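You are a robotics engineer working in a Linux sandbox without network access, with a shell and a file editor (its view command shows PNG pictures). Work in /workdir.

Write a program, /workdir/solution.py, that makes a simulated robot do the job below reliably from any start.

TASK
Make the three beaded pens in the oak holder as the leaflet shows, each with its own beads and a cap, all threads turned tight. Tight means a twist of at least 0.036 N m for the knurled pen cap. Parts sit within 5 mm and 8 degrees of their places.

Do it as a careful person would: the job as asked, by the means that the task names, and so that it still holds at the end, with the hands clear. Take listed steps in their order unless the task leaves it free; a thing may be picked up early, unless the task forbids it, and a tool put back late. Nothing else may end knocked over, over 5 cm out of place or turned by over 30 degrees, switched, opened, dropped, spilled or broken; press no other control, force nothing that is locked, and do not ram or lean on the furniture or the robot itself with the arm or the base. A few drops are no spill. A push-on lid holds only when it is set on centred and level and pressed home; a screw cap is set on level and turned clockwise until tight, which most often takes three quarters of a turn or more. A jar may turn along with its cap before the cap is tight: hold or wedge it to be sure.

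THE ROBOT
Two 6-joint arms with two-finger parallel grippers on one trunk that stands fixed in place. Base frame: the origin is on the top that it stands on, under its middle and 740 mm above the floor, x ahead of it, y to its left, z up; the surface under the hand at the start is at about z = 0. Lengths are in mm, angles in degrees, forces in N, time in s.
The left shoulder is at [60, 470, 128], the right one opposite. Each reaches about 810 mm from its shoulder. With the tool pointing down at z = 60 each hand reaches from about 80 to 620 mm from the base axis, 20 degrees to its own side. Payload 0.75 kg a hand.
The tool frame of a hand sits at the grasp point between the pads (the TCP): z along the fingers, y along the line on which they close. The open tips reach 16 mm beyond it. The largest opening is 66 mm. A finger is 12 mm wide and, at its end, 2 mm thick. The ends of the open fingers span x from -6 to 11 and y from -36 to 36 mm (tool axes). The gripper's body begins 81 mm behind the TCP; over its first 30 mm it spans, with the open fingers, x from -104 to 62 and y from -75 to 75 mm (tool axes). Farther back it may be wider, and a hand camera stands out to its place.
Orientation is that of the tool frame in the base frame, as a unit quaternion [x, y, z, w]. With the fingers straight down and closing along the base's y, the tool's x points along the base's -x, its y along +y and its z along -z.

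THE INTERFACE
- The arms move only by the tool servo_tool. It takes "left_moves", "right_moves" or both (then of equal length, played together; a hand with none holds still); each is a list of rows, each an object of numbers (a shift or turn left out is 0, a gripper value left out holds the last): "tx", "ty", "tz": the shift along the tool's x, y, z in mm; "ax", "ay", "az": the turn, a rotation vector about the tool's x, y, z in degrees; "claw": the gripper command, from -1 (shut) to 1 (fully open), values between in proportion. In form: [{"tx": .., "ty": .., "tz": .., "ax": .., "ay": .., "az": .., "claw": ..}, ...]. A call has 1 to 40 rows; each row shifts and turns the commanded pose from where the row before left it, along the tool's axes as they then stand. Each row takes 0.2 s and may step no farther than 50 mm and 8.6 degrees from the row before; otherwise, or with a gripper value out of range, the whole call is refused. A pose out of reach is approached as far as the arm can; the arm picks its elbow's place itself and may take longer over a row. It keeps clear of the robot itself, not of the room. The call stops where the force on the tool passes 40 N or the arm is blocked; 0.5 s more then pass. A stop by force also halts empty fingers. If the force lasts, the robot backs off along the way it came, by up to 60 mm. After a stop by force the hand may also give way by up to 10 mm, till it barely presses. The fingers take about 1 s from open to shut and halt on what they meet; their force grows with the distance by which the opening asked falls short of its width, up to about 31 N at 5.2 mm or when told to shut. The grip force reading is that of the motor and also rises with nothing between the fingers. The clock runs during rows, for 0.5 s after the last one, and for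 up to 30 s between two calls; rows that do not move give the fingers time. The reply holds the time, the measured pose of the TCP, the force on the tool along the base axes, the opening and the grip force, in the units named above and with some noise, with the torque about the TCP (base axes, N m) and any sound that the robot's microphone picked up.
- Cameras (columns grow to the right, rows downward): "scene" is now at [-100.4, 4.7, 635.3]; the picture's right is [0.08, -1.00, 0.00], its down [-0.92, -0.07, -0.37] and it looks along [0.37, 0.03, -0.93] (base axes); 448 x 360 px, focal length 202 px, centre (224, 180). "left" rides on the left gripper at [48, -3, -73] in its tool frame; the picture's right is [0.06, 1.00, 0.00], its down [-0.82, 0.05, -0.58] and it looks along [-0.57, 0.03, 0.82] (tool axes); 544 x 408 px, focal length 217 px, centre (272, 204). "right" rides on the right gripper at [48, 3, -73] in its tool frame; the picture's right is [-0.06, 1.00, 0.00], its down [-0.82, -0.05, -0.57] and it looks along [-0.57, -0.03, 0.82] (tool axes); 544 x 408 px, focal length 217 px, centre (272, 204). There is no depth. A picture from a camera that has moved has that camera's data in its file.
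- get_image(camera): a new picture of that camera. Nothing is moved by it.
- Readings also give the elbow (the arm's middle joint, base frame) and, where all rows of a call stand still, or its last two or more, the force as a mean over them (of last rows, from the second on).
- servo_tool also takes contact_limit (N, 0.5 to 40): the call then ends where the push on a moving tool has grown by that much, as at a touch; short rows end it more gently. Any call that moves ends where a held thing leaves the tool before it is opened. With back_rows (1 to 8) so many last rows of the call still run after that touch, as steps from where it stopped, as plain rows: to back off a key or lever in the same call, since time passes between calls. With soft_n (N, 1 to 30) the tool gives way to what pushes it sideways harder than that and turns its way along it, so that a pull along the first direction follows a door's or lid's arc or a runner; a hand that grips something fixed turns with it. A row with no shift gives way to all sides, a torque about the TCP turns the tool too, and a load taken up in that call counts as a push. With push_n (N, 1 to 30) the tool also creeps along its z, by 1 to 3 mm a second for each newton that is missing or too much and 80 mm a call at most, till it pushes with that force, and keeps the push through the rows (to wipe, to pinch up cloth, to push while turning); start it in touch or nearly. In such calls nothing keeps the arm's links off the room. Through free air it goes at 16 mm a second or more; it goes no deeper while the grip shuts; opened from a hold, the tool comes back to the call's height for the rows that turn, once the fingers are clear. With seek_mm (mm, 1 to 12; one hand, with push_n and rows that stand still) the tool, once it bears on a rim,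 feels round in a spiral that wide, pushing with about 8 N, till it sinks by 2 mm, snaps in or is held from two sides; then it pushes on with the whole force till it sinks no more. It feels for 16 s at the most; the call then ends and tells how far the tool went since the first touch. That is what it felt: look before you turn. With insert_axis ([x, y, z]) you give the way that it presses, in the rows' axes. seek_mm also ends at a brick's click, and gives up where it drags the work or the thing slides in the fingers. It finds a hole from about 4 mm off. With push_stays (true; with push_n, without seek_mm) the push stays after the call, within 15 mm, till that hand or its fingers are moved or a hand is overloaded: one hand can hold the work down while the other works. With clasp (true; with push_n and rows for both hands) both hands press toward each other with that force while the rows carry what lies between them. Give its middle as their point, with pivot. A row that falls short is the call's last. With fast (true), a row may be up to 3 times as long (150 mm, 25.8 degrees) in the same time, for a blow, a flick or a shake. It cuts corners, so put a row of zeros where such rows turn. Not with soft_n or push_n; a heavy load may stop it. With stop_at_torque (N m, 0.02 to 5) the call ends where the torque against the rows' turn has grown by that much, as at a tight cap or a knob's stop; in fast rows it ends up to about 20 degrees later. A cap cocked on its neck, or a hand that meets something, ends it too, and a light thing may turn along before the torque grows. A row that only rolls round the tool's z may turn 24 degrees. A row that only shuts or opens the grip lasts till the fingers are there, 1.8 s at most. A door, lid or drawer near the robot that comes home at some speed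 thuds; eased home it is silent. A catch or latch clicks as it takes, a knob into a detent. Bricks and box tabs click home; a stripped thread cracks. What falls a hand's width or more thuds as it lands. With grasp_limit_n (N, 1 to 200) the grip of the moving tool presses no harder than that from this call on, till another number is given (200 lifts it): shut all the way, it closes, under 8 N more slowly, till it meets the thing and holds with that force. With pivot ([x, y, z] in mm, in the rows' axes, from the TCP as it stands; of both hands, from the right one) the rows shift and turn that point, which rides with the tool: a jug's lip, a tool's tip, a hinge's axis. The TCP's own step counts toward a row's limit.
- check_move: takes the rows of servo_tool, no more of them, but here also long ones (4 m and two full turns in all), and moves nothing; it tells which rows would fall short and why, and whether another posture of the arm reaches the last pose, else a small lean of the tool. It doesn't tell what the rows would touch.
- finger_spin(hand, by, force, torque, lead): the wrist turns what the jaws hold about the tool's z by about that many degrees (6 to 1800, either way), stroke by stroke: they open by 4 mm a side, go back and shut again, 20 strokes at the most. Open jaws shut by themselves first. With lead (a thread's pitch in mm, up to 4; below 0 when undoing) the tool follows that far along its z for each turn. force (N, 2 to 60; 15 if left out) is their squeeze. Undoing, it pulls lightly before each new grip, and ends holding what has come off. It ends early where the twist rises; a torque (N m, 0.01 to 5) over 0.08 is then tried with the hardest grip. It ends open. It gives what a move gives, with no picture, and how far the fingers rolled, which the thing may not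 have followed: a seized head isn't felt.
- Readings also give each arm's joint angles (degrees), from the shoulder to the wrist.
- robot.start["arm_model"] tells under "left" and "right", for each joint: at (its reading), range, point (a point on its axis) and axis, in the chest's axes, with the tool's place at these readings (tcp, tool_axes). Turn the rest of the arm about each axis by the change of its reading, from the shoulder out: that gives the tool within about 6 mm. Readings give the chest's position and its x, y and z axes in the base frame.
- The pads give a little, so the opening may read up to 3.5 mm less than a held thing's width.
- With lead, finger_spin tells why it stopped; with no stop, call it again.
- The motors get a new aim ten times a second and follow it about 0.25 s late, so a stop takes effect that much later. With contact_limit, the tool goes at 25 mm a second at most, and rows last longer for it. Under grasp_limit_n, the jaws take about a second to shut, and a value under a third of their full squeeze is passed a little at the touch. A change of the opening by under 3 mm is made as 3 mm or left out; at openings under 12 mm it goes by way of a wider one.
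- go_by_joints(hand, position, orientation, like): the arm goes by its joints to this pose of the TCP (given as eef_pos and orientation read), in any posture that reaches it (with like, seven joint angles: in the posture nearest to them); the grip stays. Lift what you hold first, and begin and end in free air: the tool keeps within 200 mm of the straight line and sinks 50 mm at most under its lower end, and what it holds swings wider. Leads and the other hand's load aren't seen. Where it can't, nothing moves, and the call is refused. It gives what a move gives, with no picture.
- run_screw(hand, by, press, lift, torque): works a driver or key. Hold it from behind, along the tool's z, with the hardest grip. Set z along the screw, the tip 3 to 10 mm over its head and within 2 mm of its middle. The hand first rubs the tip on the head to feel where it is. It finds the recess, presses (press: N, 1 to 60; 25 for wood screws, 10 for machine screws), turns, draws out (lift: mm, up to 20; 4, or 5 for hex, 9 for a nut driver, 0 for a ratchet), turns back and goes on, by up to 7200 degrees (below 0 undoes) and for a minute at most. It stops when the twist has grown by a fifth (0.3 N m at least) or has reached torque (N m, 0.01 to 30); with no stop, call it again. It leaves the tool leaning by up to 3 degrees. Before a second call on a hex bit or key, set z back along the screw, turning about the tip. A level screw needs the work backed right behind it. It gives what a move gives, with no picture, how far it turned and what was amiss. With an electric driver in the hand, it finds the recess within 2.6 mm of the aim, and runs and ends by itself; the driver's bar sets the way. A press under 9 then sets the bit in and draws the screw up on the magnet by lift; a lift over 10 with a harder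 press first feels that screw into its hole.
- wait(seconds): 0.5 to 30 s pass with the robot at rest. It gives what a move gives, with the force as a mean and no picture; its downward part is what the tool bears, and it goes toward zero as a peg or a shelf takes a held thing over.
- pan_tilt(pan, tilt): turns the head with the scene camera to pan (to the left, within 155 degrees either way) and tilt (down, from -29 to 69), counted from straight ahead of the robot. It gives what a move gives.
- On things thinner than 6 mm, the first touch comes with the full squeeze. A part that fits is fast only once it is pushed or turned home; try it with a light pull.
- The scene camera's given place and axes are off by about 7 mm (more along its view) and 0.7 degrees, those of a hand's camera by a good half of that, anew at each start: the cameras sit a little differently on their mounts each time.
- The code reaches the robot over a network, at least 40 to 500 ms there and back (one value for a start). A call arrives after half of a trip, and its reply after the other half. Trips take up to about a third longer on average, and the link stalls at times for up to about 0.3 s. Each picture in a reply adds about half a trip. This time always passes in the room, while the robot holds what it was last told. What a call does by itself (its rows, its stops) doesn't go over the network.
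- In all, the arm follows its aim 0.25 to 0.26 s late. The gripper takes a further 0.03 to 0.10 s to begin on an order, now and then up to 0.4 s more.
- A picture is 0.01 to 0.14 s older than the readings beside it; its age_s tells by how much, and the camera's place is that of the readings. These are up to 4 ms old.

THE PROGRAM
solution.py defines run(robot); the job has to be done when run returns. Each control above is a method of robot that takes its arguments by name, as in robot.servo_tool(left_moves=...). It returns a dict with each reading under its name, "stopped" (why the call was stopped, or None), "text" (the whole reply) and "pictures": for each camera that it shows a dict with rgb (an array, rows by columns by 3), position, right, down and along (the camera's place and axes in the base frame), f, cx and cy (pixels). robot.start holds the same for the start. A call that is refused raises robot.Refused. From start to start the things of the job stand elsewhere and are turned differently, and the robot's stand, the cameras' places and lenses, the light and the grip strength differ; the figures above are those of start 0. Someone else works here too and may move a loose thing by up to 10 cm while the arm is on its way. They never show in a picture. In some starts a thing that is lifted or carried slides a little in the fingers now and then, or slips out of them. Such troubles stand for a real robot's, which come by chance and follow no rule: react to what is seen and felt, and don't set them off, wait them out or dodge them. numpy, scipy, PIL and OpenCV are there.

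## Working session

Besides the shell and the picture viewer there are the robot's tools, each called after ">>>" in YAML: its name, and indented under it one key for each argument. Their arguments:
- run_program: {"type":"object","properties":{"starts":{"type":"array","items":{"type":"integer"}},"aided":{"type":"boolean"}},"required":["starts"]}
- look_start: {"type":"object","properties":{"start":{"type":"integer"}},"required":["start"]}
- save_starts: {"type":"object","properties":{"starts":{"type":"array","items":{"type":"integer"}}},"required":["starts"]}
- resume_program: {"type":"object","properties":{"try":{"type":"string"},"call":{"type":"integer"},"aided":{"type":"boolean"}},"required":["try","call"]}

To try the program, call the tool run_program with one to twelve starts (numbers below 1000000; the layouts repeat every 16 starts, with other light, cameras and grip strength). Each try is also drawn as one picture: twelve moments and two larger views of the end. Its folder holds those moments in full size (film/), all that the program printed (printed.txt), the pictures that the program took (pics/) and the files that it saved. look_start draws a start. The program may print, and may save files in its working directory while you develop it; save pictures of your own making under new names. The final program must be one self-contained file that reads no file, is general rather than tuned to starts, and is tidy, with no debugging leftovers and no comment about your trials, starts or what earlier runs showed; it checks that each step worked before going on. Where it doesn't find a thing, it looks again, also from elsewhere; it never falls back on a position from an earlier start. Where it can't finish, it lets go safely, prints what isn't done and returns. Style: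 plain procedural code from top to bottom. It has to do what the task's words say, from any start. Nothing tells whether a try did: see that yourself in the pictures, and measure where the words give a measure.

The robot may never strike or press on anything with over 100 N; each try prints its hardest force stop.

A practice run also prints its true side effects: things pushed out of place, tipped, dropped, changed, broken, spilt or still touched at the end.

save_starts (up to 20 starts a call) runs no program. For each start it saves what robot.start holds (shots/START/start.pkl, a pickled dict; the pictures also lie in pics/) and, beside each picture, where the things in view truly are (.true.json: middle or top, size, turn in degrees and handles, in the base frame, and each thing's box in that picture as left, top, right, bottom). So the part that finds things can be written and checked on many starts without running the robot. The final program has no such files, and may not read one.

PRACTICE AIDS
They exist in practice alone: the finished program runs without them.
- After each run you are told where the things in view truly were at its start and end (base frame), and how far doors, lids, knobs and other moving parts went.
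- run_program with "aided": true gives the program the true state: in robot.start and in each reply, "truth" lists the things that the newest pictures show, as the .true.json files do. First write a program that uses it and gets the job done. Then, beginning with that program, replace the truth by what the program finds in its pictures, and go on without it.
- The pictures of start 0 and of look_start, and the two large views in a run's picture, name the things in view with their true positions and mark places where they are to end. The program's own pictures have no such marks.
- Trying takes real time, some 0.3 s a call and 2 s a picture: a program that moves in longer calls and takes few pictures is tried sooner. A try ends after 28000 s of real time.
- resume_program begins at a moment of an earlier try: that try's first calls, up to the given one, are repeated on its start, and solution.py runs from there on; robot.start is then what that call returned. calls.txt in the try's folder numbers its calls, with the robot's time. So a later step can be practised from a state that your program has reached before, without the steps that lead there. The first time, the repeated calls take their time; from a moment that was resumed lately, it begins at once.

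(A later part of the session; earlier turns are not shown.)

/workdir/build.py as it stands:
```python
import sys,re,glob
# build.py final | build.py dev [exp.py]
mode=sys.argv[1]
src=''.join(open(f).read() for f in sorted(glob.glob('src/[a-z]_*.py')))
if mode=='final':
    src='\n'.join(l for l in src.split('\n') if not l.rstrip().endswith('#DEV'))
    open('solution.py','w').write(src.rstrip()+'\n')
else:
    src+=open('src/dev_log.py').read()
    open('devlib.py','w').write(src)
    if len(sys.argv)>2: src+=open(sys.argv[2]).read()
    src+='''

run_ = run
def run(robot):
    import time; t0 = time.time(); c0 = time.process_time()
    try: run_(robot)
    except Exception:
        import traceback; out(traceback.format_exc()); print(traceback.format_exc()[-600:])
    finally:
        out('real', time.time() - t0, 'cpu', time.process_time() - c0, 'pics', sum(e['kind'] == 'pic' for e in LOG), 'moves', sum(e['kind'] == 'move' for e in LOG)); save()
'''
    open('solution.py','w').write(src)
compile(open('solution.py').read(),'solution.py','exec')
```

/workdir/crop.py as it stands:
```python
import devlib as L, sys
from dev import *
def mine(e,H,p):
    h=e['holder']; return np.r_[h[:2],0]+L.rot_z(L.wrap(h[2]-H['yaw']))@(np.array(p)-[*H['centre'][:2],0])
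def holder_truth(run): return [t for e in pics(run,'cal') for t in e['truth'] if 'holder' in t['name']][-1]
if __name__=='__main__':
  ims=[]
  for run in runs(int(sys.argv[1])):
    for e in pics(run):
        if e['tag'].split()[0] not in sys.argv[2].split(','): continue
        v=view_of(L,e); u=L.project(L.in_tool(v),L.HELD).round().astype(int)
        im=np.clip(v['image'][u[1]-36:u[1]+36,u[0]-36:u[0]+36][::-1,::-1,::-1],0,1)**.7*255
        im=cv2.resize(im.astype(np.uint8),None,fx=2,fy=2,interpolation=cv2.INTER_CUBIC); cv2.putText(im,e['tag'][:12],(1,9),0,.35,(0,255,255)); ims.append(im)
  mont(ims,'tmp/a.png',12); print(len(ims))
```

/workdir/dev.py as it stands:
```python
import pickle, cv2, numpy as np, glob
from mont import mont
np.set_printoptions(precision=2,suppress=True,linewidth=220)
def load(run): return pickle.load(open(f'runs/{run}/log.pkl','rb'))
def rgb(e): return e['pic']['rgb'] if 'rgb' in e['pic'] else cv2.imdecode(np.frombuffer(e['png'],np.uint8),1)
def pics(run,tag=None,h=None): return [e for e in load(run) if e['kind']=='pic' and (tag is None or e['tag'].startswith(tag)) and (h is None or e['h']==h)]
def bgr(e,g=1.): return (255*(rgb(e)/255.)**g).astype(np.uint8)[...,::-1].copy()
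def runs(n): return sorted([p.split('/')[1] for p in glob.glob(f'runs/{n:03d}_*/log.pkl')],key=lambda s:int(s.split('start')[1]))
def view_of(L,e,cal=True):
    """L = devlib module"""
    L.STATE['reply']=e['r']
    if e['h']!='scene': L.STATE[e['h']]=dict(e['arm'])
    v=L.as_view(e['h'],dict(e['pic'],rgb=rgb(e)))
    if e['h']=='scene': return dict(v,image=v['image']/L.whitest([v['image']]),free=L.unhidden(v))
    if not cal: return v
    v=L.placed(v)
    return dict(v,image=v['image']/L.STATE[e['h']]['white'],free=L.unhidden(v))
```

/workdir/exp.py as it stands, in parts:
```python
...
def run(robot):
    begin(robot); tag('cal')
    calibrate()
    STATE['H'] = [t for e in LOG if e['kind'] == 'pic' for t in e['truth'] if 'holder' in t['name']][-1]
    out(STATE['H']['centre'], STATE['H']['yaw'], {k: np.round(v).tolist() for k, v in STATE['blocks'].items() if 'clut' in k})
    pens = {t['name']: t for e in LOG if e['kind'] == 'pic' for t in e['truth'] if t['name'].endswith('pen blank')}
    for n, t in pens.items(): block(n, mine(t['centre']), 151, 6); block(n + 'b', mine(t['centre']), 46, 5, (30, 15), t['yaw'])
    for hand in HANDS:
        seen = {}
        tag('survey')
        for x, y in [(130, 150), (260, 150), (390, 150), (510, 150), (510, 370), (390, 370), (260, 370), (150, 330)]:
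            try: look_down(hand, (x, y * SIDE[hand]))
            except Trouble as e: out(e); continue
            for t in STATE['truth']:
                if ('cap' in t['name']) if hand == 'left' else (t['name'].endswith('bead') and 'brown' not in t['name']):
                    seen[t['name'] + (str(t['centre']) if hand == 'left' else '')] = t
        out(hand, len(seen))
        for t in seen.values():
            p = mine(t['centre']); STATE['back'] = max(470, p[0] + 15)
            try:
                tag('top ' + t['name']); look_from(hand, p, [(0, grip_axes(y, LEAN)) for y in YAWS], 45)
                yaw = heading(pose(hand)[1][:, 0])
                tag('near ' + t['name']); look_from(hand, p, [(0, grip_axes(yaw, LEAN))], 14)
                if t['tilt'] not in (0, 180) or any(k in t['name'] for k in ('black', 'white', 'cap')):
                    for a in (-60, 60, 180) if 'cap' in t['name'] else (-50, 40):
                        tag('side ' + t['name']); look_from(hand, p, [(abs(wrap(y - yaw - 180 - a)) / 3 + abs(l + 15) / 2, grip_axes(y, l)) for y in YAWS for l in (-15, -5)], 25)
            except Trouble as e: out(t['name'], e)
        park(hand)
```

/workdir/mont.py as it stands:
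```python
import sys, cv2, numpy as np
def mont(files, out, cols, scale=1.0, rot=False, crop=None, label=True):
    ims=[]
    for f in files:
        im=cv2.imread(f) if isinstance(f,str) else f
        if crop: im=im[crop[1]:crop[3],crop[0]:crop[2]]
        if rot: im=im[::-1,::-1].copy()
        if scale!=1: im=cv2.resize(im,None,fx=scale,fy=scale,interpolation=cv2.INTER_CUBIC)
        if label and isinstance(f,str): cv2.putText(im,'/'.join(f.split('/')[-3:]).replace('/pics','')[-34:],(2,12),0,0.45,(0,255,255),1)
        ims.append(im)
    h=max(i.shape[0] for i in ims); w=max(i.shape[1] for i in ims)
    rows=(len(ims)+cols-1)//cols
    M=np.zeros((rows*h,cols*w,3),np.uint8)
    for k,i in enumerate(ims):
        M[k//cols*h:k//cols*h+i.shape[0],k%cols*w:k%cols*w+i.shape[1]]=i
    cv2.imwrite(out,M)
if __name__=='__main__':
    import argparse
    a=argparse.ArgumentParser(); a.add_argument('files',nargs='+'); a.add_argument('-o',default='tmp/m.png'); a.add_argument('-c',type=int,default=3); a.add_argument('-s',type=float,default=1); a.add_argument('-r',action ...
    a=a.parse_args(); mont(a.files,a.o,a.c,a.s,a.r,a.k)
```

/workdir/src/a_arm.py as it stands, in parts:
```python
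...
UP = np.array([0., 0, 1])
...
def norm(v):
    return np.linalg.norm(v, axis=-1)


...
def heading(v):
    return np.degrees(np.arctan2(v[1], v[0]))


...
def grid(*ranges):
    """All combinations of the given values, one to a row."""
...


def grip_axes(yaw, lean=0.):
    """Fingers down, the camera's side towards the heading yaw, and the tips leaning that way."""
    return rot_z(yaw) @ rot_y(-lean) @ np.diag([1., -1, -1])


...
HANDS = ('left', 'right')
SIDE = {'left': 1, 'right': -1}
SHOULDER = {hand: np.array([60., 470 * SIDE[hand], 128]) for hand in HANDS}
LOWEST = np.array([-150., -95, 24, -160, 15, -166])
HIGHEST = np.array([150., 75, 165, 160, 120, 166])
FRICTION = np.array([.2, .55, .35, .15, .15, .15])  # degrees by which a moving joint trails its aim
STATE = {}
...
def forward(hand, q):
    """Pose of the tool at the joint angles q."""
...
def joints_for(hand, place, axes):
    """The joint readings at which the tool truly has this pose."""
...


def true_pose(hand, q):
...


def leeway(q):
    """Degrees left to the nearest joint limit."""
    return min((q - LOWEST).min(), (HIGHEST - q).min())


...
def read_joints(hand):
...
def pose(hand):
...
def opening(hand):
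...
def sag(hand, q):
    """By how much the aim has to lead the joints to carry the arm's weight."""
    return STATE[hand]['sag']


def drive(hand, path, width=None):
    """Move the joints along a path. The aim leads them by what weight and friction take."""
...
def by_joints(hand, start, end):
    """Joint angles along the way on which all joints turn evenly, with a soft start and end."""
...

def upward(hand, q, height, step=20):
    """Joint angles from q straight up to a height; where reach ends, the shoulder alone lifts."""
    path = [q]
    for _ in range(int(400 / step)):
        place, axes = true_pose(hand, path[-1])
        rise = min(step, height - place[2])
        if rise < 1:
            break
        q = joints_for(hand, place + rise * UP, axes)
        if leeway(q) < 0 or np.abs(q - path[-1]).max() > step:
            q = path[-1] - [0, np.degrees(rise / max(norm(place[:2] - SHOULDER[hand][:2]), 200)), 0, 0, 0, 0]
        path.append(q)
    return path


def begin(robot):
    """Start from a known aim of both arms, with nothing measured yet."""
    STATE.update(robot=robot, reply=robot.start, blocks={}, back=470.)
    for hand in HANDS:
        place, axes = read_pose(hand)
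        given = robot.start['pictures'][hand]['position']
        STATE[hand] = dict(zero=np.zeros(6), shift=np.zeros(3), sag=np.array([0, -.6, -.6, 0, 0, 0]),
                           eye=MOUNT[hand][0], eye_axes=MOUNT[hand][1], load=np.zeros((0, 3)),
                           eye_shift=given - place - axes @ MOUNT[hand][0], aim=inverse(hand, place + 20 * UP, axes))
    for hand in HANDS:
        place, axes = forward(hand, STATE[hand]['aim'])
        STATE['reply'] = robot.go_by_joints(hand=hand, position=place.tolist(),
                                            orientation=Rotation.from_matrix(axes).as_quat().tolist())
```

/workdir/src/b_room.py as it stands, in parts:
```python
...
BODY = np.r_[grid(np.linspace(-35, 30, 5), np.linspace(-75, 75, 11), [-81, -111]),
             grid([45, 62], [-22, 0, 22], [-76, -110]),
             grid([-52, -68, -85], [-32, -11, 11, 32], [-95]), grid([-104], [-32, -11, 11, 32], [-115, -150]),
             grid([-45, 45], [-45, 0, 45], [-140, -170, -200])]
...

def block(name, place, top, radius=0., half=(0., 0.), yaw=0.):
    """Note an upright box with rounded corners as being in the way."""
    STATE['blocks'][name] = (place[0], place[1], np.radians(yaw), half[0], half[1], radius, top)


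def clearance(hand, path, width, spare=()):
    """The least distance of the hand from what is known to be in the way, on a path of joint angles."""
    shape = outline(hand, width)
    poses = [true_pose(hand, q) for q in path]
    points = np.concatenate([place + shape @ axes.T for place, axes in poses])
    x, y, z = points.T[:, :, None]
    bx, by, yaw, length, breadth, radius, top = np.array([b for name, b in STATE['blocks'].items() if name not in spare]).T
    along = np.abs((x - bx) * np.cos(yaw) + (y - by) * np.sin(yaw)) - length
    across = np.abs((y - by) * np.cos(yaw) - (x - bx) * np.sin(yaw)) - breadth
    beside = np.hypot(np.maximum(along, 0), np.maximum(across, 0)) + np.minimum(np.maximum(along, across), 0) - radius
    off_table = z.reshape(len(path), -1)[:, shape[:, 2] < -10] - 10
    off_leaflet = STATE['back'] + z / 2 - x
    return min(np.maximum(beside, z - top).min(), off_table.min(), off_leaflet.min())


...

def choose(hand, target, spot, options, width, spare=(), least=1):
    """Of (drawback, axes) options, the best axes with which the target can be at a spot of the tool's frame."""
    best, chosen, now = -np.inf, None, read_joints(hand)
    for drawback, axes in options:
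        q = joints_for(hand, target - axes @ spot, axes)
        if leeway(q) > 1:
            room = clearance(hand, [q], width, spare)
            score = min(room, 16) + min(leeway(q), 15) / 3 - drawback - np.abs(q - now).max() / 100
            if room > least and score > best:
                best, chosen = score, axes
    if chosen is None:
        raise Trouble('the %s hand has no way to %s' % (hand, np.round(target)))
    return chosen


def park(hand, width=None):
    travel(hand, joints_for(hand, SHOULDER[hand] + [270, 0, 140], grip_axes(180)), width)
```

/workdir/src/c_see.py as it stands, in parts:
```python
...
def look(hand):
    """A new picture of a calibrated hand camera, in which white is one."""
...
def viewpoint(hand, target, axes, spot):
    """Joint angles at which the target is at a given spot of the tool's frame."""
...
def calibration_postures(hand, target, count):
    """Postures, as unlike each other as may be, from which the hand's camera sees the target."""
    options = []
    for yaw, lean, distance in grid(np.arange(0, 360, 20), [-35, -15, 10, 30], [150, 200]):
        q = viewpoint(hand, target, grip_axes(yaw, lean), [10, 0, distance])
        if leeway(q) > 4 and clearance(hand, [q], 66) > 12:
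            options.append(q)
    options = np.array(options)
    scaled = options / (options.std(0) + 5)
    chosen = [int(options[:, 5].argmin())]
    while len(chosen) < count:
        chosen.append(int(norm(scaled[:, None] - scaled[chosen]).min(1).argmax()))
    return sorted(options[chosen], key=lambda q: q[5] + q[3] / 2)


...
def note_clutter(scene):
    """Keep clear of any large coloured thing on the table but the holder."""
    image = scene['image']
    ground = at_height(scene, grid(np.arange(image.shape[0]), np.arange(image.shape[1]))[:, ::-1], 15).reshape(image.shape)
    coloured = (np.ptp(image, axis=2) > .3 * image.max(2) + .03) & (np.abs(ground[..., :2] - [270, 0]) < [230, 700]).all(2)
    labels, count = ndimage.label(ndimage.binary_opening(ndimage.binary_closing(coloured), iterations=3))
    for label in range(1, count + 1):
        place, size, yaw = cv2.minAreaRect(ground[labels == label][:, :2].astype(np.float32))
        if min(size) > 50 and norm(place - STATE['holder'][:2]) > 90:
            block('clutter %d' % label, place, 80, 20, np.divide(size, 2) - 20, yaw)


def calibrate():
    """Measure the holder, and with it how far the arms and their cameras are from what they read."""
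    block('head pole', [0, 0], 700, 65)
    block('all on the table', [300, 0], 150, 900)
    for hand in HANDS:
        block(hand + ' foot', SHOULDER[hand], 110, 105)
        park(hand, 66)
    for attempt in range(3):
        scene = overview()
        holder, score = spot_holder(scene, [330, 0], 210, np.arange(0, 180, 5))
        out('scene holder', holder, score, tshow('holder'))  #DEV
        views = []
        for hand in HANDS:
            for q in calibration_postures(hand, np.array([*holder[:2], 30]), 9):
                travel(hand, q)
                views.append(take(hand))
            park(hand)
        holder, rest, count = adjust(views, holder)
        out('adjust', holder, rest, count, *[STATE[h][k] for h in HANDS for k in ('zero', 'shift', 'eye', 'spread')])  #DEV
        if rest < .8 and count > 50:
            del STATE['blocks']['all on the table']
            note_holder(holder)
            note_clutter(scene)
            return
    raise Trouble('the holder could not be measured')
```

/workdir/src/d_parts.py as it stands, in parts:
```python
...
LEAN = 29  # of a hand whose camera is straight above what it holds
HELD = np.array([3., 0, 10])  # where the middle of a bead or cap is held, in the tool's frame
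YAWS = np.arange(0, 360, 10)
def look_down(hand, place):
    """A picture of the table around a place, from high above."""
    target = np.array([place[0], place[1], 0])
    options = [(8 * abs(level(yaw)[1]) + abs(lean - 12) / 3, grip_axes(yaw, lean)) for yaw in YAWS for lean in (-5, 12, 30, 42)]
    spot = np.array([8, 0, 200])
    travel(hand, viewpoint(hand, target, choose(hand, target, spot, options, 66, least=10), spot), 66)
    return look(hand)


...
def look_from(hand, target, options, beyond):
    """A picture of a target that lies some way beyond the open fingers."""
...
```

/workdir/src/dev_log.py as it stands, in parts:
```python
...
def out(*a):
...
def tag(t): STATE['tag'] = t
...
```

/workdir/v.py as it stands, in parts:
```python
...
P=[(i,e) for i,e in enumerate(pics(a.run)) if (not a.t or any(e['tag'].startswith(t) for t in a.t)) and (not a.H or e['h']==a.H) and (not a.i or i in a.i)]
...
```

View /workdir/tmp/a.png

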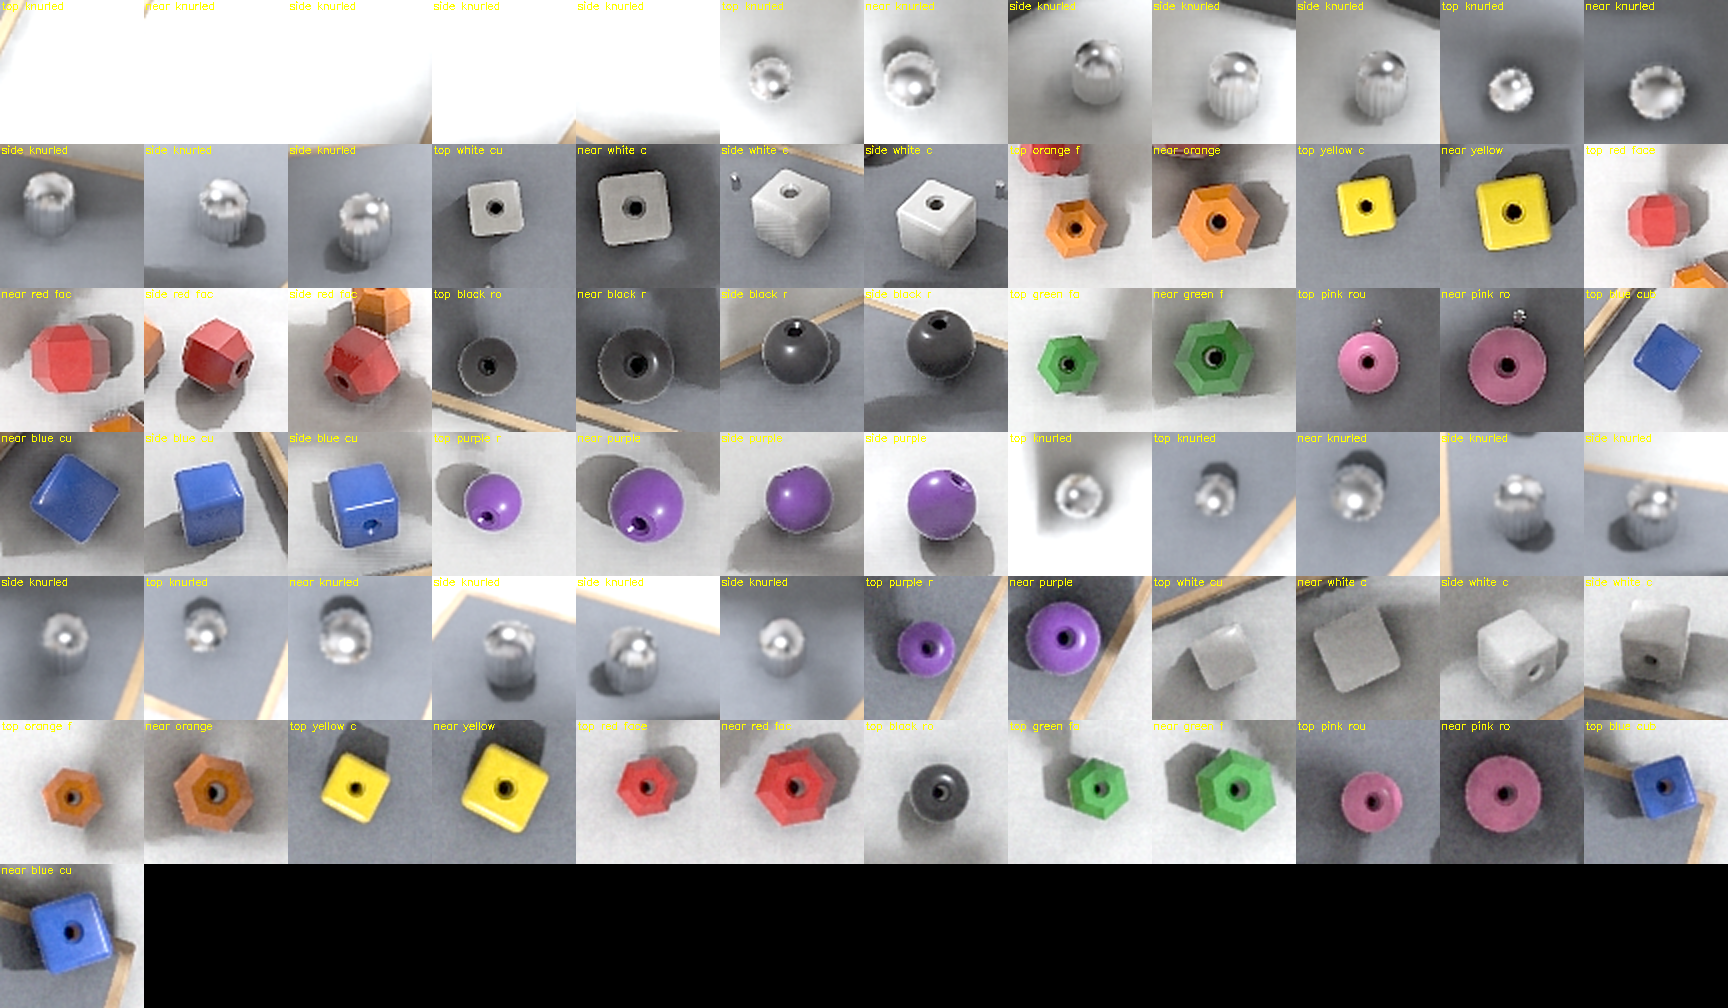

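```bash
cd /workdir; python - <<'E'
s=open('src/a_arm.py').read()
s=s.replace('''    """Degrees left to the nearest joint limit."""
    return min((q - LOWEST).min(), (HIGHEST - q).min())''','''    """Degrees left to the nearest joint limit, or until the elbow stands out too far to the side."""
    elbow = -306 * np.sin(np.radians(q[1] + 11)) * np.sin(np.radians(q[0]))
    return min((q - LOWEST).min(), (HIGHEST - q).min(), (55 - elbow) / 5)''')
s=s.replace("FRICTION = np.array([.2, .55, .35, .15, .15, .15])","FRICTION = np.array([.26, .57, .42, .15, .16, .3])")
s=s.replace("    return STATE[hand]['sag']\n","    return STATE[hand]['sag'] - [0, np.sin(np.radians(q[1] + 11)), 0, 0, 0, 0]\n")
s=s.replace("sag=np.array([0, -.6, -.6, 0, 0, 0])","sag=np.array([0, -.2, -.4, 0, -.2, 0])")
a=s.index('def upward'); b=s.index('def begin')
s=s[:a]+'''def upward(hand, q, height):
    """Joint angles from q up to a height: straight, or where the joints don't allow that, by one joint alone."""
    path = [q]
    for _ in range(25):
        place, axes = true_pose(hand, path[-1])
        rise = min(20, height - place[2])
        if rise < 1:
            break
        turned = np.degrees(rise / max(norm(place[:2] - SHOULDER[hand][:2]), 300)) * np.eye(6)
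        options = [joints_for(hand, place + rise * UP, axes), path[-1] - turned[1], path[-1] - 2 * turned[2]]
        options = [q for q in options if leeway(q) > min(0, leeway(path[-1])) - .01 and np.abs(q - path[-1]).max() < 15]
        path += options[:1]
    return path


'''+s[b:]
open('src/a_arm.py','w').write(s)
s=open('src/b_room.py').read()
a=s.index('BODY ='); b=s.index('def block')
s=s[:a]+'''BODY = np.r_[grid(np.linspace(-30, 25, 4), np.linspace(-75, 75, 11), [-81, -111]),
             grid([45, 62], [-12, 12], [-74, -92]),
             grid([-55, -70, -86], [-30, -10, 10, 30], [-95]), grid([-104], [-30, -10, 10, 30], [-112, -131, -150]),
             grid([-80, -45, 35], [-35, 0, 35], [-140, -170]), grid([-45, 45], [-45, 0, 45], [-200])]


def outline(hand, width):
    """Points all over a hand and what it holds, in the tool's frame."""
    back, across, outer, side = grid([0, 8, 16, 26, 36, 48, 64, 80], [0, .5, 1], [0, 1], [-1, 1]).T
    x = -1 - .35 * back + across * (9.7 + .7 * back)
    y = width / 2 + outer * (2 + .4 * np.minimum(back, 50))
    return np.r_[np.c_[x, y * side, 16 - back], BODY, STATE[hand]['load']]


'''+s[b:]
a=s.index('def clearance'); b=s.index('def choose')
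s=s[:a]+'''def gaps(points, spare=()):
    """The distance of each point from each noted box."""
    x, y, z = points.T[:, :, None]
    bx, by, yaw, length, breadth, radius, top = np.array([b for name, b in STATE['blocks'].items() if name not in spare]).T
    along = np.abs((x - bx) * np.cos(yaw) + (y - by) * np.sin(yaw)) - length
    across = np.abs((y - by) * np.cos(yaw) - (x - bx) * np.sin(yaw)) - breadth
    beside = np.hypot(np.maximum(along, 0), np.maximum(across, 0)) + np.minimum(np.maximum(along, across), 0) - radius
    return np.maximum(beside, z - top)


def clearances(hand, path, width, spare=()):
    """How near the hand comes, on a path of joint angles, to each noted box, the table, the leaflet and the walls."""
    shape = outline(hand, width)
    points = np.array([place + shape @ axes.T for place, axes in (true_pose(hand, q) for q in path)])
    x, y, z = points.transpose(2, 0, 1)
    room = [z[:, shape[:, 2] < -25].min() - 8, (STATE['back'] + z / 2 - x).min(), 590 - np.abs(y).max()]
    return np.r_[gaps(points.reshape(-1, 3), spare).min(0), room]


def travel(hand, goal, width=None, spare=()):
    """Go to the joint angles goal: up as far as need be, across, and down."""
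    start, jaws = read_joints(hand), max(opening(hand), width or 0)
    wanted = np.minimum(clearances(hand, [start, goal], jaws, spare), 18) - 2
    far = norm(forward(hand, goal)[0] - forward(hand, start)[0]) > 60 or np.abs(goal - start).max() > 20
    routes = []
    for height in (0, 60, 110, 180, 215, 250, 290):
        up, down = upward(hand, start, height), upward(hand, goal, height)[::-1]
        across = by_joints(hand, up[-1], down[0])
        lowest = min(true_pose(hand, q)[0][2] for q in across)
        route = up[1:] + across + down[1:]
        routes.append((min((clearances(hand, route, jaws, spare) - wanted).min(), lowest - 52 * far, 0), -height, route))
        if routes[-1][0] == 0:
            break
    if max(routes)[0] < -3: out('tight route', hand, max(routes)[:2], forward(hand, start)[0], forward(hand, goal)[0])  #DEV
    drive(hand, max(routes)[2], width)
    STATE[hand]['sag'] = STATE[hand]['sag'] + np.clip(goal - read_joints(hand), -.5, .5) / 3


'''+s[b:]
s=s.replace("room = clearance(hand, [q], width, spare)","room = clearances(hand, [q], width, spare).min()")
s=s.replace("SHOULDER[hand] + [270, 0, 140]","SHOULDER[hand] + [270, -35 * SIDE[hand], 140]")
open('src/b_room.py','w').write(s)
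s=open('src/c_see.py').read()
s=s.replace("clearance(hand, [q], 66) > 12","clearances(hand, [q], 66).min() > 12")
s=s.replace("        block(hand + ' foot', SHOULDER[hand], 110, 105)\n","        block(hand + ' foot', SHOULDER[hand], 22, 108)\n        block(hand + ' shoulder', SHOULDER[hand], 190, 78)\n")
s=s.replace("place, 80, 20,","place, 95, 20,")
open('src/c_see.py','w').write(s)
s=open('src/d_parts.py').read()
s=s.replace("for lean in (-5, 12, 30, 42)]","for lean in (-20, -5, 12, 30, 42)]")
open('src/d_parts.py','w').write(s)
s=open('exp.py').read()
s=s.replace("151, 6)","151, 10)").replace("max(470, p[0] + 15)","max(470, p[0] + 22)")
s=s.replace('''                tag('top ' + t['name']); look_from(hand, p, [(0, grip_axes(y, LEAN)) for y in YAWS], 45)
                yaw = heading(pose(hand)[1][:, 0])
''','''                axes = choose(hand, p, HELD, [(0, grip_axes(y, LEAN)) for y in YAWS], 66); yaw = heading(axes[:, 0])
                for side in (-18, 18):
                    tag('top ' + t['name']); travel(hand, viewpoint(hand, p + 45 * UP + side * axes[:, 1], axes, HELD)); look(hand)
''').replace("tag('near ' + t['name']); look_from(hand, p, [(0, grip_axes(yaw, LEAN))], 14)","tag('near ' + t['name']); travel(hand, viewpoint(hand, p + 14 * UP, axes, HELD)); look(hand)")
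s=s.replace("if t['tilt'] not in (0, 180) or any(k in t['name'] for k in ('black', 'white', 'cap')):","if t['tilt'] not in (0, 180) or 'black' in t['name']:")
s=s.replace("[(130, 150), (260, 150), (390, 150), (510, 150), (510, 370), (390, 370), (260, 370), (150, 330)]","[(130, 170), (250, 150), (370, 150), (485, 150), (485, 380), (370, 380), (250, 380), (150, 300)]")
s=s.replace("    for hand in HANDS:\n        seen = {}","    for hand in HANDS:\n        STATE['back'] = 470; seen = {}")
open('exp.py','w').write(s)
E
python build.py dev exp.py; python mock.py 1 3 4 5 6 7 9 13 15 10 2>&1 | cut -c1-200 | grep -v '^time\|^real\|clutter\|^left\|^right' | tail -n 30
```

```text
(no output)
```

>>> run_program:
  starts: [1,3,5,6,7,13,15]
  aided: true

```text
start 1: the program ran to its end; ended at 306 s after 165 calls; force stops 0; side effects: none; picture: runs/021_start1/film.png
truly, at the start (base frame, mm): oak pen holder middle [346.0, 15.0, 23.0], turned 55.0 degrees; pink pen blank middle [375.0, 210.0, 82.0], turned -94.0 degrees; purple round bead middle [263.0, -190.0, 16.0], turned 166.0 degrees; white cube bead middle [429.0, -154.0, 16.0], turned -153.0 degrees; orange faceted bead middle [130.0, -335.0, 8.0], turned -58.0 degrees; teal pen blank middle [383.0, 329.0, 82.0], turned -94.0 degrees; yellow cube bead middle [414.0, -241.0, 16.0], turned -12.0 degrees; red faceted bead middle [198.0, -307.0, 16.0], turned -158.0 degrees; black round bead middle [367.0, -127.0, 16.0], turned -100.0 degrees; purple pen blank middle [379.0, 270.0, 82.0], turned -94.0 degrees; green faceted bead middle [174.0, -383.0, 8.0], turned -176.0 degrees; pink round bead middle [283.0, -281.0, 16.0], turned 62.0 degrees; blue cube bead middle [415.0, -281.0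, 16.0], turned 12.0 degrees; knurled pen cap middle [197.0, 250.0, 16.0], turned -50.0 degrees; knurled pen cap middle [177.0, 298.0, 7.0], turned -83.0 degrees; pen blank board middle [319.0, 273.0, 23.0], turned -94.0 degrees
truly, at the end (base frame, mm): oak pen holder middle [346.0, 15.0, 23.0], turned 55.0 degrees; pink pen blank middle [375.0, 210.0, 82.0], turned -94.0 degrees; purple round bead middle [263.0, -190.0, 16.0], turned 166.0 degrees; white cube bead middle [429.0, -154.0, 16.0], turned -153.0 degrees; orange faceted bead middle [130.0, -335.0, 8.0], turned -58.0 degrees; teal pen blank middle [383.0, 329.0, 82.0], turned -94.0 degrees; yellow cube bead middle [414.0, -241.0, 16.0], turned -12.0 degrees; red faceted bead middle [198.0, -307.0, 16.0], turned -158.0 degrees; black round bead middle [367.0, -127.0, 16.0], turned -100.0 degrees; purple pen blank middle [379.0, 270.0, 82.0], turned -94.0 degrees; green faceted bead middle [174.0, -383.0, 8.0], turned -176.0 degrees; pink round bead middle [283.0, -281.0, 16.0], turned 62.0 degrees; blue cube bead middle [415.0, -281.0, 16.0], turned 12.0 degrees; knurled pen cap middle [197.0, 250.0, 16.0], turned -50.0 degrees; knurled pen cap middle [177.0, 298.0, 7.0], turned -83.0 degrees; knurled pen cap middle [157.0, 323.0, 8.0], turned 57.0 degrees

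start 3: the program ran to its end; ended at 293 s after 165 calls; force stops 0; side effects: none; picture: runs/021_start3/film.png
truly, at the start (base frame, mm): oak pen holder middle [321.0, 45.0, 23.0], turned 169.0 degrees; pink pen blank middle [360.0, 243.0, 82.0], turned -84.0 degrees; purple round bead middle [242.0, -133.0, 16.0], turned -162.0 degrees; white cube bead middle [248.0, -314.0, 16.0], turned 16.0 degrees; orange faceted bead middle [184.0, -370.0, 8.0], turned 62.0 degrees; teal pen blank middle [348.0, 362.0, 82.0], turned -84.0 degrees; yellow cube bead middle [411.0, -265.0, 16.0], turned 22.0 degrees; red faceted bead middle [130.0, -317.0, 8.0], turned -24.0 degrees; black round bead middle [376.0, -121.0, 16.0], turned -15.0 degrees; purple pen blank middle [354.0, 302.0, 82.0], turned -84.0 degrees; green faceted bead middle [164.0, -150.0, 16.0], turned 16.0 degrees; pink round bead middle [296.0, -349.0, 8.0], turned 165.0 degrees; blue cube bead middle [392.0, -208.0, 16.0], turned 12.0 degrees; knurled pen cap middle [121.0, 339.0, 7.0], turned 96.0 degrees; brown round bead middle [279.0, -184.0, 16.0], turned -84.0 degrees; brown round bead middle [354.0, -232.0, 16.0], turned -84.0 degrees
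truly, at the end (base frame, mm): oak pen holder middle [321.0, 45.0, 23.0], turned 169.0 degrees; pink pen blank middle [360.0, 243.0, 82.0], turned -84.0 degrees; white cube bead middle [248.0, -314.0, 16.0], turned 16.0 degrees; orange faceted bead middle [184.0, -370.0, 8.0], turned 62.0 degrees; teal pen blank middle [348.0, 362.0, 82.0], turned -84.0 degrees; yellow cube bead middle [411.0, -265.0, 16.0], turned 22.0 degrees; red faceted bead middle [130.0, -317.0, 8.0], turned -24.0 degrees; black round bead middle [367.0, -181.0, 16.0], turned -30.0 degrees; purple pen blank middle [354.0, 302.0, 82.0], turned -84.0 degrees; green faceted bead middle [164.0, -150.0, 16.0], turned 16.0 degrees; pink round bead middle [296.0, -349.0, 8.0], turned 165.0 degrees; blue cube bead middle [392.0, -208.0, 16.0], turned 12.0 degrees; knurled pen cap middle [121.0, 339.0, 7.0], turned 96.0 degrees; knurled pen cap middle [200.0, 325.0, 16.0], turned -137.0 degrees; pen blank board middle [294.0, 296.0, 23.0], turned -84.0 degrees; yellow tie-dyed t-shirt middle [256.0, 571.0, 34.0], its own corners (two of the hem, then the upper outer ends) [[336.0, 579.0, 2.0], [264.0, 568.0, 1.0], [207.0, 669.0, 1.0], [311.0, 495.0, 1.0]], the middle of its top edge [168.0, 595.0, 8.0], 20% lying open

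start 5: the program ran to its end; ended at 315 s after 164 calls; force stops 0; side effects: none; picture: runs/021_start5/film.png
truly, at the start (base frame, mm): oak pen holder middle [333.0, -11.0, 23.0], turned -41.0 degrees; pink pen blank middle [423.0, 175.0, 82.0], turned -91.0 degrees; purple round bead middle [397.0, -200.0, 16.0], turned -137.0 degrees; white cube bead middle [303.0, -215.0, 16.0], turned -114.0 degrees; teal pen blank middle [425.0, 295.0, 82.0], turned -91.0 degrees; yellow cube bead middle [483.0, -247.0, 8.0], turned 152.0 degrees; black round bead middle [380.0, -295.0, 16.0], turned -123.0 degrees; purple pen blank middle [424.0, 235.0, 82.0], turned -91.0 degrees; green faceted bead middle [122.0, -348.0, 8.0], turned -100.0 degrees; pink round bead middle [261.0, -132.0, 8.0], turned -12.0 degrees; blue cube bead middle [469.0, -306.0, 16.0], turned 167.0 degrees; knurled pen cap middle [269.0, 157.0, 16.0], turned -144.0 degrees; knurled pen cap middle [244.0, 265.0, 16.0], turned -156.0 degrees; brown round bead middle [345.0, -253.0, 16.0], turned -90.0 degrees; bead board middle [345.0, -280.0, 7.0], turned -90.0 degrees; brown round bead middle [415.0, -308.0, 16.0], turned -90.0 degrees
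truly, at the end (base frame, mm): oak pen holder middle [333.0, -11.0, 23.0], turned -41.0 degrees; pink pen blank middle [423.0, 175.0, 82.0], turned -91.0 degrees; purple round bead middle [397.0, -200.0, 16.0], turned -137.0 degrees; white cube bead middle [303.0, -215.0, 16.0], turned -114.0 degrees; orange faceted bead middle [240.0, -365.0, 16.0], turned 80.0 degrees; teal pen blank middle [425.0, 295.0, 82.0], turned -91.0 degrees; red faceted bead middle [201.0, -434.0, 8.0], turned 83.0 degrees; black round bead middle [380.0, -295.0, 16.0], turned -123.0 degrees; purple pen blank middle [424.0, 235.0, 82.0], turned -91.0 degrees; green faceted bead middle [122.0, -348.0, 8.0], turned -100.0 degrees; pink round bead middle [261.0, -132.0, 8.0], turned -12.0 degrees; knurled pen cap middle [269.0, 157.0, 16.0], turned -144.0 degrees; knurled pen cap middle [207.0, 269.0, 8.0], turned -32.0 degrees; knurled pen cap middle [244.0, 265.0, 16.0], turned -156.0 degrees; yellow tie-dyed t-shirt middle [306.0, 521.0, 34.0], its own corners (two of the hem, then the upper outer ends) [[386.0, 529.0, 2.0], [314.0, 518.0, 1.0], [257.0, 619.0, 1.0], [361.0, 445.0, 1.0]], the middle of its top edge [218.0, 545.0, 8.0], 20% lying open; brown round bead middle [275.0, -308.0, 16.0], turned -90.0 degrees

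start 6: the program ran to its end; ended at 403 s after 171 calls; force stops 0; side effects: none; picture: runs/021_start6/film.png
truly, at the start (base frame, mm): oak pen holder middle [370.0, -7.0, 23.0], turned 61.0 degrees; pink pen blank middle [405.0, 170.0, 82.0], turned -90.0 degrees; purple round bead middle [431.0, -232.0, 16.0], turned -55.0 degrees; white cube bead middle [302.0, -212.0, 16.0], turned 147.0 degrees; teal pen blank middle [405.0, 290.0, 82.0], turned -90.0 degrees; red faceted bead middle [194.0, -384.0, 9.0], turned -85.0 degrees; black round bead middle [464.0, -270.0, 16.0], turned 28.0 degrees; purple pen blank middle [405.0, 230.0, 82.0], turned -90.0 degrees; blue cube bead middle [385.0, -151.0, 8.0], turned -34.0 degrees; knurled pen cap middle [246.0, 306.0, 16.0], turned 118.0 degrees; knurled pen cap middle [211.0, 348.0, 8.0], turned 74.0 degrees; pen blank board middle [345.0, 230.0, 23.0], turned -90.0 degrees; brown round bead middle [345.0, -252.0, 16.0], turned -90.0 degrees; bead board middle [345.0, -280.0, 7.0], turned -90.0 degrees; brown round bead middle [275.0, -307.0, 16.0], turned -90.0 degrees; beaded pen leaflet middle [603.0, -83.0, 133.0], turned -89.0 degrees
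truly, at the end (base frame, mm): oak pen holder middle [370.0, -7.0, 23.0], turned 61.0 degrees; pink pen blank middle [405.0, 170.0, 82.0], turned -90.0 degrees; purple round bead middle [431.0, -232.0, 16.0], turned -55.0 degrees; white cube bead middle [302.0, -212.0, 16.0], turned 147.0 degrees; orange faceted bead middle [172.0, -268.0, 8.0], turned -25.0 degrees; teal pen blank middle [405.0, 290.0, 82.0], turned -90.0 degrees; yellow cube bead middle [485.0, -393.0, 8.0], turned -159.0 degrees; purple pen blank middle [405.0, 230.0, 82.0], turned -90.0 degrees; blue cube bead middle [385.0, -151.0, 8.0], turned -34.0 degrees; knurled pen cap middle [177.0, 304.0, 7.0], turned -77.0 degrees; knurled pen cap middle [246.0, 306.0, 16.0], turned 118.0 degrees; knurled pen cap middle [211.0, 348.0, 8.0], turned 74.0 degrees; yellow tie-dyed t-shirt middle [306.0, 521.0, 34.0], its own corners (two of the hem, then the upper outer ends) [[386.0, 529.0, 2.0], [314.0, 518.0, 1.0], [257.0, 619.0, 1.0], [361.0, 445.0, 1.0]], the middle of its top edge [218.0, 545.0, 8.0], 20% lying open; brown round bead middle [275.0, -307.0, 16.0], turned -90.0 degrees; brown round bead middle [415.0, -307.0, 16.0], turned -90.0 degrees; bead board middle [345.0, -280.0, 7.0], turned -90.0 degrees

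start 7: the program ran to its end; ended at 385 s after 168 calls; force stops 0; side effects: none; picture: runs/021_start7/film.png
truly, at the start (base frame, mm): oak pen holder middle [314.0, -65.0, 23.0], turned -160.0 degrees; pink pen blank middle [426.0, 136.0, 82.0], turned -92.0 degrees; purple round bead middle [437.0, -156.0, 8.0], turned -58.0 degrees; white cube bead middle [387.0, -188.0, 16.0], turned -24.0 degrees; teal pen blank middle [430.0, 256.0, 82.0], turned -92.0 degrees; yellow cube bead middle [495.0, -361.0, 8.0], turned 74.0 degrees; red faceted bead middle [192.0, -367.0, 9.0], turned -92.0 degrees; black round bead middle [469.0, -266.0, 16.0], turned -173.0 degrees; purple pen blank middle [428.0, 196.0, 82.0], turned -92.0 degrees; blue cube bead middle [311.0, -236.0, 16.0], turned 174.0 degrees; knurled pen cap middle [241.0, 156.0, 16.0], turned -106.0 degrees; knurled pen cap middle [282.0, 164.0, 16.0], turned -141.0 degrees; knurled pen cap middle [241.0, 281.0, 16.0], turned 69.0 degrees; brown round bead middle [415.0, -307.0, 16.0], turned -90.0 degrees; brown round bead middle [345.0, -252.0, 16.0], turned -90.0 degrees; bead board middle [345.0, -280.0, 7.0], turned -90.0 degrees
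truly, at the end (base frame, mm): oak pen holder middle [314.0, -65.0, 23.0], turned -160.0 degrees; pink pen blank middle [426.0, 136.0, 82.0], turned -92.0 degrees; purple round bead middle [455.0, -58.0, 8.0], turned -59.0 degrees; white cube bead middle [387.0, -188.0, 16.0], turned -24.0 degrees; orange faceted bead middle [158.0, -277.0, 8.0], turned 135.0 degrees; teal pen blank middle [430.0, 256.0, 82.0], turned -92.0 degrees; yellow cube bead middle [495.0, -361.0, 8.0], turned 74.0 degrees; red faceted bead middle [192.0, -367.0, 9.0], turned -92.0 degrees; purple pen blank middle [428.0, 196.0, 82.0], turned -92.0 degrees; green faceted bead middle [268.0, -433.0, 8.0], turned -63.0 degrees; blue cube bead middle [311.0, -236.0, 16.0], turned 174.0 degrees; knurled pen cap middle [241.0, 156.0, 16.0], turned -106.0 degrees; knurled pen cap middle [282.0, 164.0, 16.0], turned -141.0 degrees; knurled pen cap middle [241.0, 281.0, 16.0], turned 69.0 degrees; yellow tie-dyed t-shirt middle [306.0, 521.0, 34.0], its own corners (two of the hem, then the upper outer ends) [[385.0, 529.0, 2.0], [314.0, 518.0, 1.0], [257.0, 619.0, 1.0], [360.0, 445.0, 1.0]], the middle of its top edge [218.0, 545.0, 8.0], 20% lying open; brown round bead middle [275.0, -307.0, 16.0], turned -90.0 degrees

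start 13: the program ran to its end; ended at 337 s after 171 calls; force stops 0; side effects: none; picture: runs/021_start13/film.png
truly, at the start (base frame, mm): oak pen holder middle [383.0, 60.0, 23.0], turned -36.0 degrees; pink pen blank middle [405.0, 220.0, 82.0], turned -90.0 degrees; purple round bead middle [448.0, -83.0, 9.0], turned 18.0 degrees; teal pen blank middle [405.0, 340.0, 82.0], turned -90.0 degrees; yellow cube bead middle [338.0, -107.0, 8.0], turned -7.0 degrees; black round bead middle [364.0, -262.0, 16.0], turned -118.0 degrees; purple pen blank middle [405.0, 280.0, 82.0], turned -90.0 degrees; green faceted bead middle [235.0, -360.0, 8.0], turned -153.0 degrees; pink round bead middle [397.0, -375.0, 8.0], turned -81.0 degrees; knurled pen cap middle [250.0, 290.0, 16.0], turned -71.0 degrees; brown round bead middle [345.0, -202.0, 16.0], turned -90.0 degrees; bead board middle [345.0, -230.0, 7.0], turned -90.0 degrees; brown round bead middle [275.0, -257.0, 16.0], turned -90.0 degrees; brown round bead middle [415.0, -257.0, 16.0], turned -90.0 degrees; pen blank board middle [345.0, 280.0, 23.0], turned -90.0 degrees; beaded pen leaflet middle [612.0, 29.0, 133.0], turned -87.0 degrees
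truly, at the end (base frame, mm): oak pen holder middle [383.0, 60.0, 23.0], turned -36.0 degrees; pink pen blank middle [405.0, 220.0, 82.0], turned -90.0 degrees; purple round bead middle [448.0, -83.0, 9.0], turned 18.0 degrees; white cube bead middle [497.0, -329.0, 8.0], turned -65.0 degrees; teal pen blank middle [405.0, 340.0, 82.0], turned -90.0 degrees; yellow cube bead middle [338.0, -107.0, 8.0], turned -7.0 degrees; black round bead middle [364.0, -262.0, 16.0], turned -118.0 degrees; purple pen blank middle [405.0, 280.0, 82.0], turned -90.0 degrees; green faceted bead middle [235.0, -360.0, 8.0], turned -153.0 degrees; pink round bead middle [397.0, -375.0, 8.0], turned -81.0 degrees; knurled pen cap middle [220.0, 204.0, 16.0], turned 123.0 degrees; knurled pen cap middle [250.0, 290.0, 16.0], turned -71.0 degrees; yellow tie-dyed t-shirt middle [306.0, 571.0, 34.0], its own corners (two of the hem, then the upper outer ends) [[385.0, 579.0, 2.0], [314.0, 568.0, 1.0], [257.0, 669.0, 1.0], [360.0, 495.0, 1.0]], the middle of its top edge [218.0, 595.0, 8.0], 20% lying open; pen blank board middle [345.0, 280.0, 23.0], turned -90.0 degrees; brown round bead middle [275.0, -257.0, 16.0], turned -90.0 degrees; brown round bead middle [415.0, -257.0, 16.0], turned -90.0 degrees

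start 15: the program ran to its end; ended at 296 s after 163 calls; force stops 0; side effects: none; picture: runs/021_start15/film.png
truly, at the start (base frame, mm): oak pen holder middle [403.0, 31.0, 23.0], turned -10.0 degrees; pink pen blank middle [405.0, 270.0, 82.0], turned -90.0 degrees; purple round bead middle [310.0, -225.0, 16.0], turned -57.0 degrees; white cube bead middle [470.0, -187.0, 16.0], turned -129.0 degrees; teal pen blank middle [405.0, 390.0, 82.0], turned -90.0 degrees; black round bead middle [506.0, -93.0, 8.0], turned 80.0 degrees; purple pen blank middle [405.0, 330.0, 82.0], turned -90.0 degrees; green faceted bead middle [274.0, -323.0, 8.0], turned -35.0 degrees; pink round bead middle [258.0, -76.0, 16.0], turned 179.0 degrees; blue cube bead middle [307.0, -83.0, 16.0], turned -109.0 degrees; knurled pen cap middle [230.0, 375.0, 16.0], turned -52.0 degrees; knurled pen cap middle [259.0, 423.0, 16.0], turned 116.0 degrees; brown round bead middle [345.0, -152.0, 16.0], turned -90.0 degrees; bead board middle [345.0, -180.0, 7.0], turned -90.0 degrees; brown round bead middle [415.0, -207.0, 16.0], turned -90.0 degrees; brown round bead middle [275.0, -207.0, 16.0], turned -90.0 degrees
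truly, at the end (base frame, mm): oak pen holder middle [403.0, 31.0, 23.0], turned -10.0 degrees; pink pen blank middle [405.0, 270.0, 82.0], turned -90.0 degrees; purple round bead middle [310.0, -225.0, 16.0], turned -57.0 degrees; teal pen blank middle [405.0, 390.0, 82.0], turned -90.0 degrees; purple pen blank middle [405.0, 330.0, 82.0], turned -90.0 degrees; green faceted bead middle [274.0, -323.0, 8.0], turned -35.0 degrees; knurled pen cap middle [230.0, 375.0, 16.0], turned -52.0 degrees; knurled pen cap middle [259.0, 423.0, 16.0], turned 116.0 degrees; pen blank board middle [345.0, 330.0, 23.0], turned -90.0 degrees; yellow tie-dyed t-shirt middle [306.0, 621.0, 34.0], its own corners (two of the hem, then the upper outer ends) [[386.0, 629.0, 2.0], [314.0, 618.0, 1.0], [257.0, 719.0, 1.0], [361.0, 545.0, 1.0]], the middle of its top edge [218.0, 645.0, 8.0], 20% lying open; brown round bead middle [275.0, -207.0, 16.0], turned -90.0 degrees; brown round bead middle [415.0, -207.0, 16.0], turned -90.0 degrees; bead board middle [345.0, -180.0, 7.0], turned -90.0 degrees; brown round bead middle [345.0, -152.0, 16.0], turned -90.0 degrees
```

```bash
cd /workdir; cat runs/021_*/out.txt | grep -v 'scene holder\|clutter' | cut -c1-150
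```

```text
  99.4 adjust [348.47  18.21  54.79] 0.45 124.39 [-0.55  0.17 -0.07  0.69  0.17 -7.78] [-0.02  1.23  0.13] [ 53.35  -2.41 -78.  ] [-0.87  0.05 -0.29] 
 133.3 left 3
 213.5 right 9
 305.8 real 156.11 cpu 4.78 pics 76 moves 81
  95.8 adjust [376.86  60.72 324.7 ] 0.49 125.94 [-0.62  0.34 -0.37  1.09  2.85  0.38] [ 0.03  0.52 -0.74] [ 46.88  -4.14 -69.44] [-1.   -0.   -0.36] 
 130.2 left 3
 188.3 right 9
 336.4 real 159.64 cpu 4.95 pics 79 moves 84
  95.2 adjust [398.8   27.54 349.58] 0.4 126.89 [ 1.67  0.22 -0.33 -1.34 -1.37  6.64] [-0.04  2.97 -0.63] [ 46.44  -0.61 -72.67] [-1.16 -0.04 -0.49] [
 128.1 left 3
 183.0 right 9
 296.3 real 150.32 cpu 4.82 pics 75 moves 80
  96.1 adjust [324.32  48.18 169.06] 0.47 123.33 [-0.76  0.23 -0.04  0.08  0.65 -1.55] [ 0.05 -0.36 -0.15] [ 43.96  -3.89 -71.69] [-1.02 -0.05 -0.39] 
 130.3 left 3
 142.6    text: left hand out of reach, approached as far as the arm can: row 25 (row 25: the arm would meet the robot's body; short by 4.0 mm and 0.0
 153.0    text: left hand out of reach, approached as far as the arm can: row 3 (row 3: the arm would meet the robot's body; short by 1.0 mm and 3.0 d
 166.2    text: left hand out of reach, approached as far as the arm can: row 3 (row 3: joint 6 at its end (1 is at the shoulder); short by 3.0 mm and
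 167.6    text: left hand out of reach, approached as far as the arm can: row 1 (row 1: joint 6 at its end (1 is at the shoulder); short by 9.0 mm and
 168.9    text: left hand out of reach, approached as far as the arm can: row 1 (row 1: joint 6 at its end (1 is at the shoulder); short by 7.0 mm and
 170.2    text: left hand out of reach, approached as far as the arm can: row 1 (row 1: joint 6 at its end (1 is at the shoulder); short by 9.0 mm and
 171.5    text: left hand out of reach, approached as far as the arm can: row 1 (row 1: joint 6 at its end (1 is at the shoulder); short by 17.0 mm an
 172.9    text: left hand out of reach, approached as far as the arm can: row 1 (row 1: joint 6 at its end (1 is at the shoulder); short by 12.0 mm an
 174.2    text: left hand out of reach, approached as far as the arm can: row 1 (row 1: joint 6 at its end (1 is at the shoulder); short by 15.0 mm an
 205.7 right 9
 293.2 real 151.83 cpu 4.81 pics 76 moves 81
  99.3 adjust [331.96 -11.37 319.23] 0.48 121.67 [-0.08  0.28 -0.15 -1.24  1.41 -0.89] [ 0.03 -2.61 -0.16] [ 45.92  -5.55 -70.94] [-1.02 -0.03 -0.44] 
 133.8 left 3
 190.0 right 9
 315.3 real 147.45 cpu 4.72 pics 75 moves 80
 112.2 adjust [370.8   -5.79  61.15] 0.46 125.11 [-1.64 -0.04  0.29  2.83  0.99 -1.24] [ 0.01 -0.73  0.12] [ 54.27  -0.91 -76.95] [-1.07  0.01 -0.34] 
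 151.8 left 3
 248.5 right 9
 318.3    text: right hand out of reach, approached as far as the arm can: row 14 (row 14: the arm would meet the robot's body; short by 12.0 mm and 0
 403.0 real 179.38 cpu 4.9 pics 78 moves 83
 116.3 adjust [318.49 -66.55 199.96] 0.5 127.61 [-2.11 -0.05  0.64  4.56 -0.47 -1.84] [ 0.06 -0.71  0.83] [ 56.51  -1.4  -77.57] [-0.85  0.05 -0.19] [
 155.8 left 3
 223.1 right 9
 384.4 real 165.98 cpu 4.88 pics 77 moves 82
```

```bash
cd /workdir; grep -h "would meet" runs/021_*/out.txt | cut -c1-260; cat > t2.py <<'E'
import devlib as L
from dev import *
for run,h,ts in (('020_start12','left',[204.2]),('021_start3','left',[142.6,153.0]),('021_start6','right',[318.3])):
    E=[e for e in load(run) if e['kind']=='move' and e['h']==h]
    L.STATE[h]=dict(load=np.zeros((0,3)))
    for i,e in enumerate(E):
        if any(abs(e['r']['time_s']-t)<3.1 for t in ts):
            q=e['path'][-1]; p,R=L.forward(h,q); P=p+L.outline(h,66)@R.T-L.SHOULDER[h]; k=np.argmin(L.norm(P[:,:2])+1000*(P[:,2]>70))
            print(run,e['r']['time_s'],q.round(),p.round(),'near',L.norm(P[k,:2]).round(),P[k,2].round()+128,L.outline(h,66)[k],'low',L.norm(P[P[:,2]<-50,:2]).min().round())
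E
python t2.py; python v.py 021_start3 -t survey -H right -c 4 -s .8
```

```text
 142.6    text: left hand out of reach, approached as far as the arm can: row 25 (row 25: the arm would meet the robot's body; short by 4.0 mm and 0.0 degrees)
 153.0    text: left hand out of reach, approached as far as the arm can: row 3 (row 3: the arm would meet the robot's body; short by 1.0 mm and 3.0 degrees)
 318.3    text: right hand out of reach, approached as far as the arm can: row 14 (row 14: the arm would meet the robot's body; short by 12.0 mm and 0.0 degrees)
020_start12 204.2 [ 17. -29. 155.   2.  52. -37.] [212. 419.  46.] near 98.0 108.0 [ 36.7 -55.  -64. ] low 111.0
021_start3 142.6 [ 81. -17. 150. -11.  59. 149.] [115. 325.  36.] near 91.0 170.0 [-104.   30. -112.] low 111.0
021_start3 153.0 [  47.  -17.  150.   10.   59. -148.] [140. 338.  36.] near 91.0 170.0 [-104.  -30. -112.] low 111.0
021_start6 318.3 [ 54. -17. 149. -16.  58. 130.] [ 195. -366.   41.] near 97.0 128.0 [-30. -75. -81.] low 116.0
```

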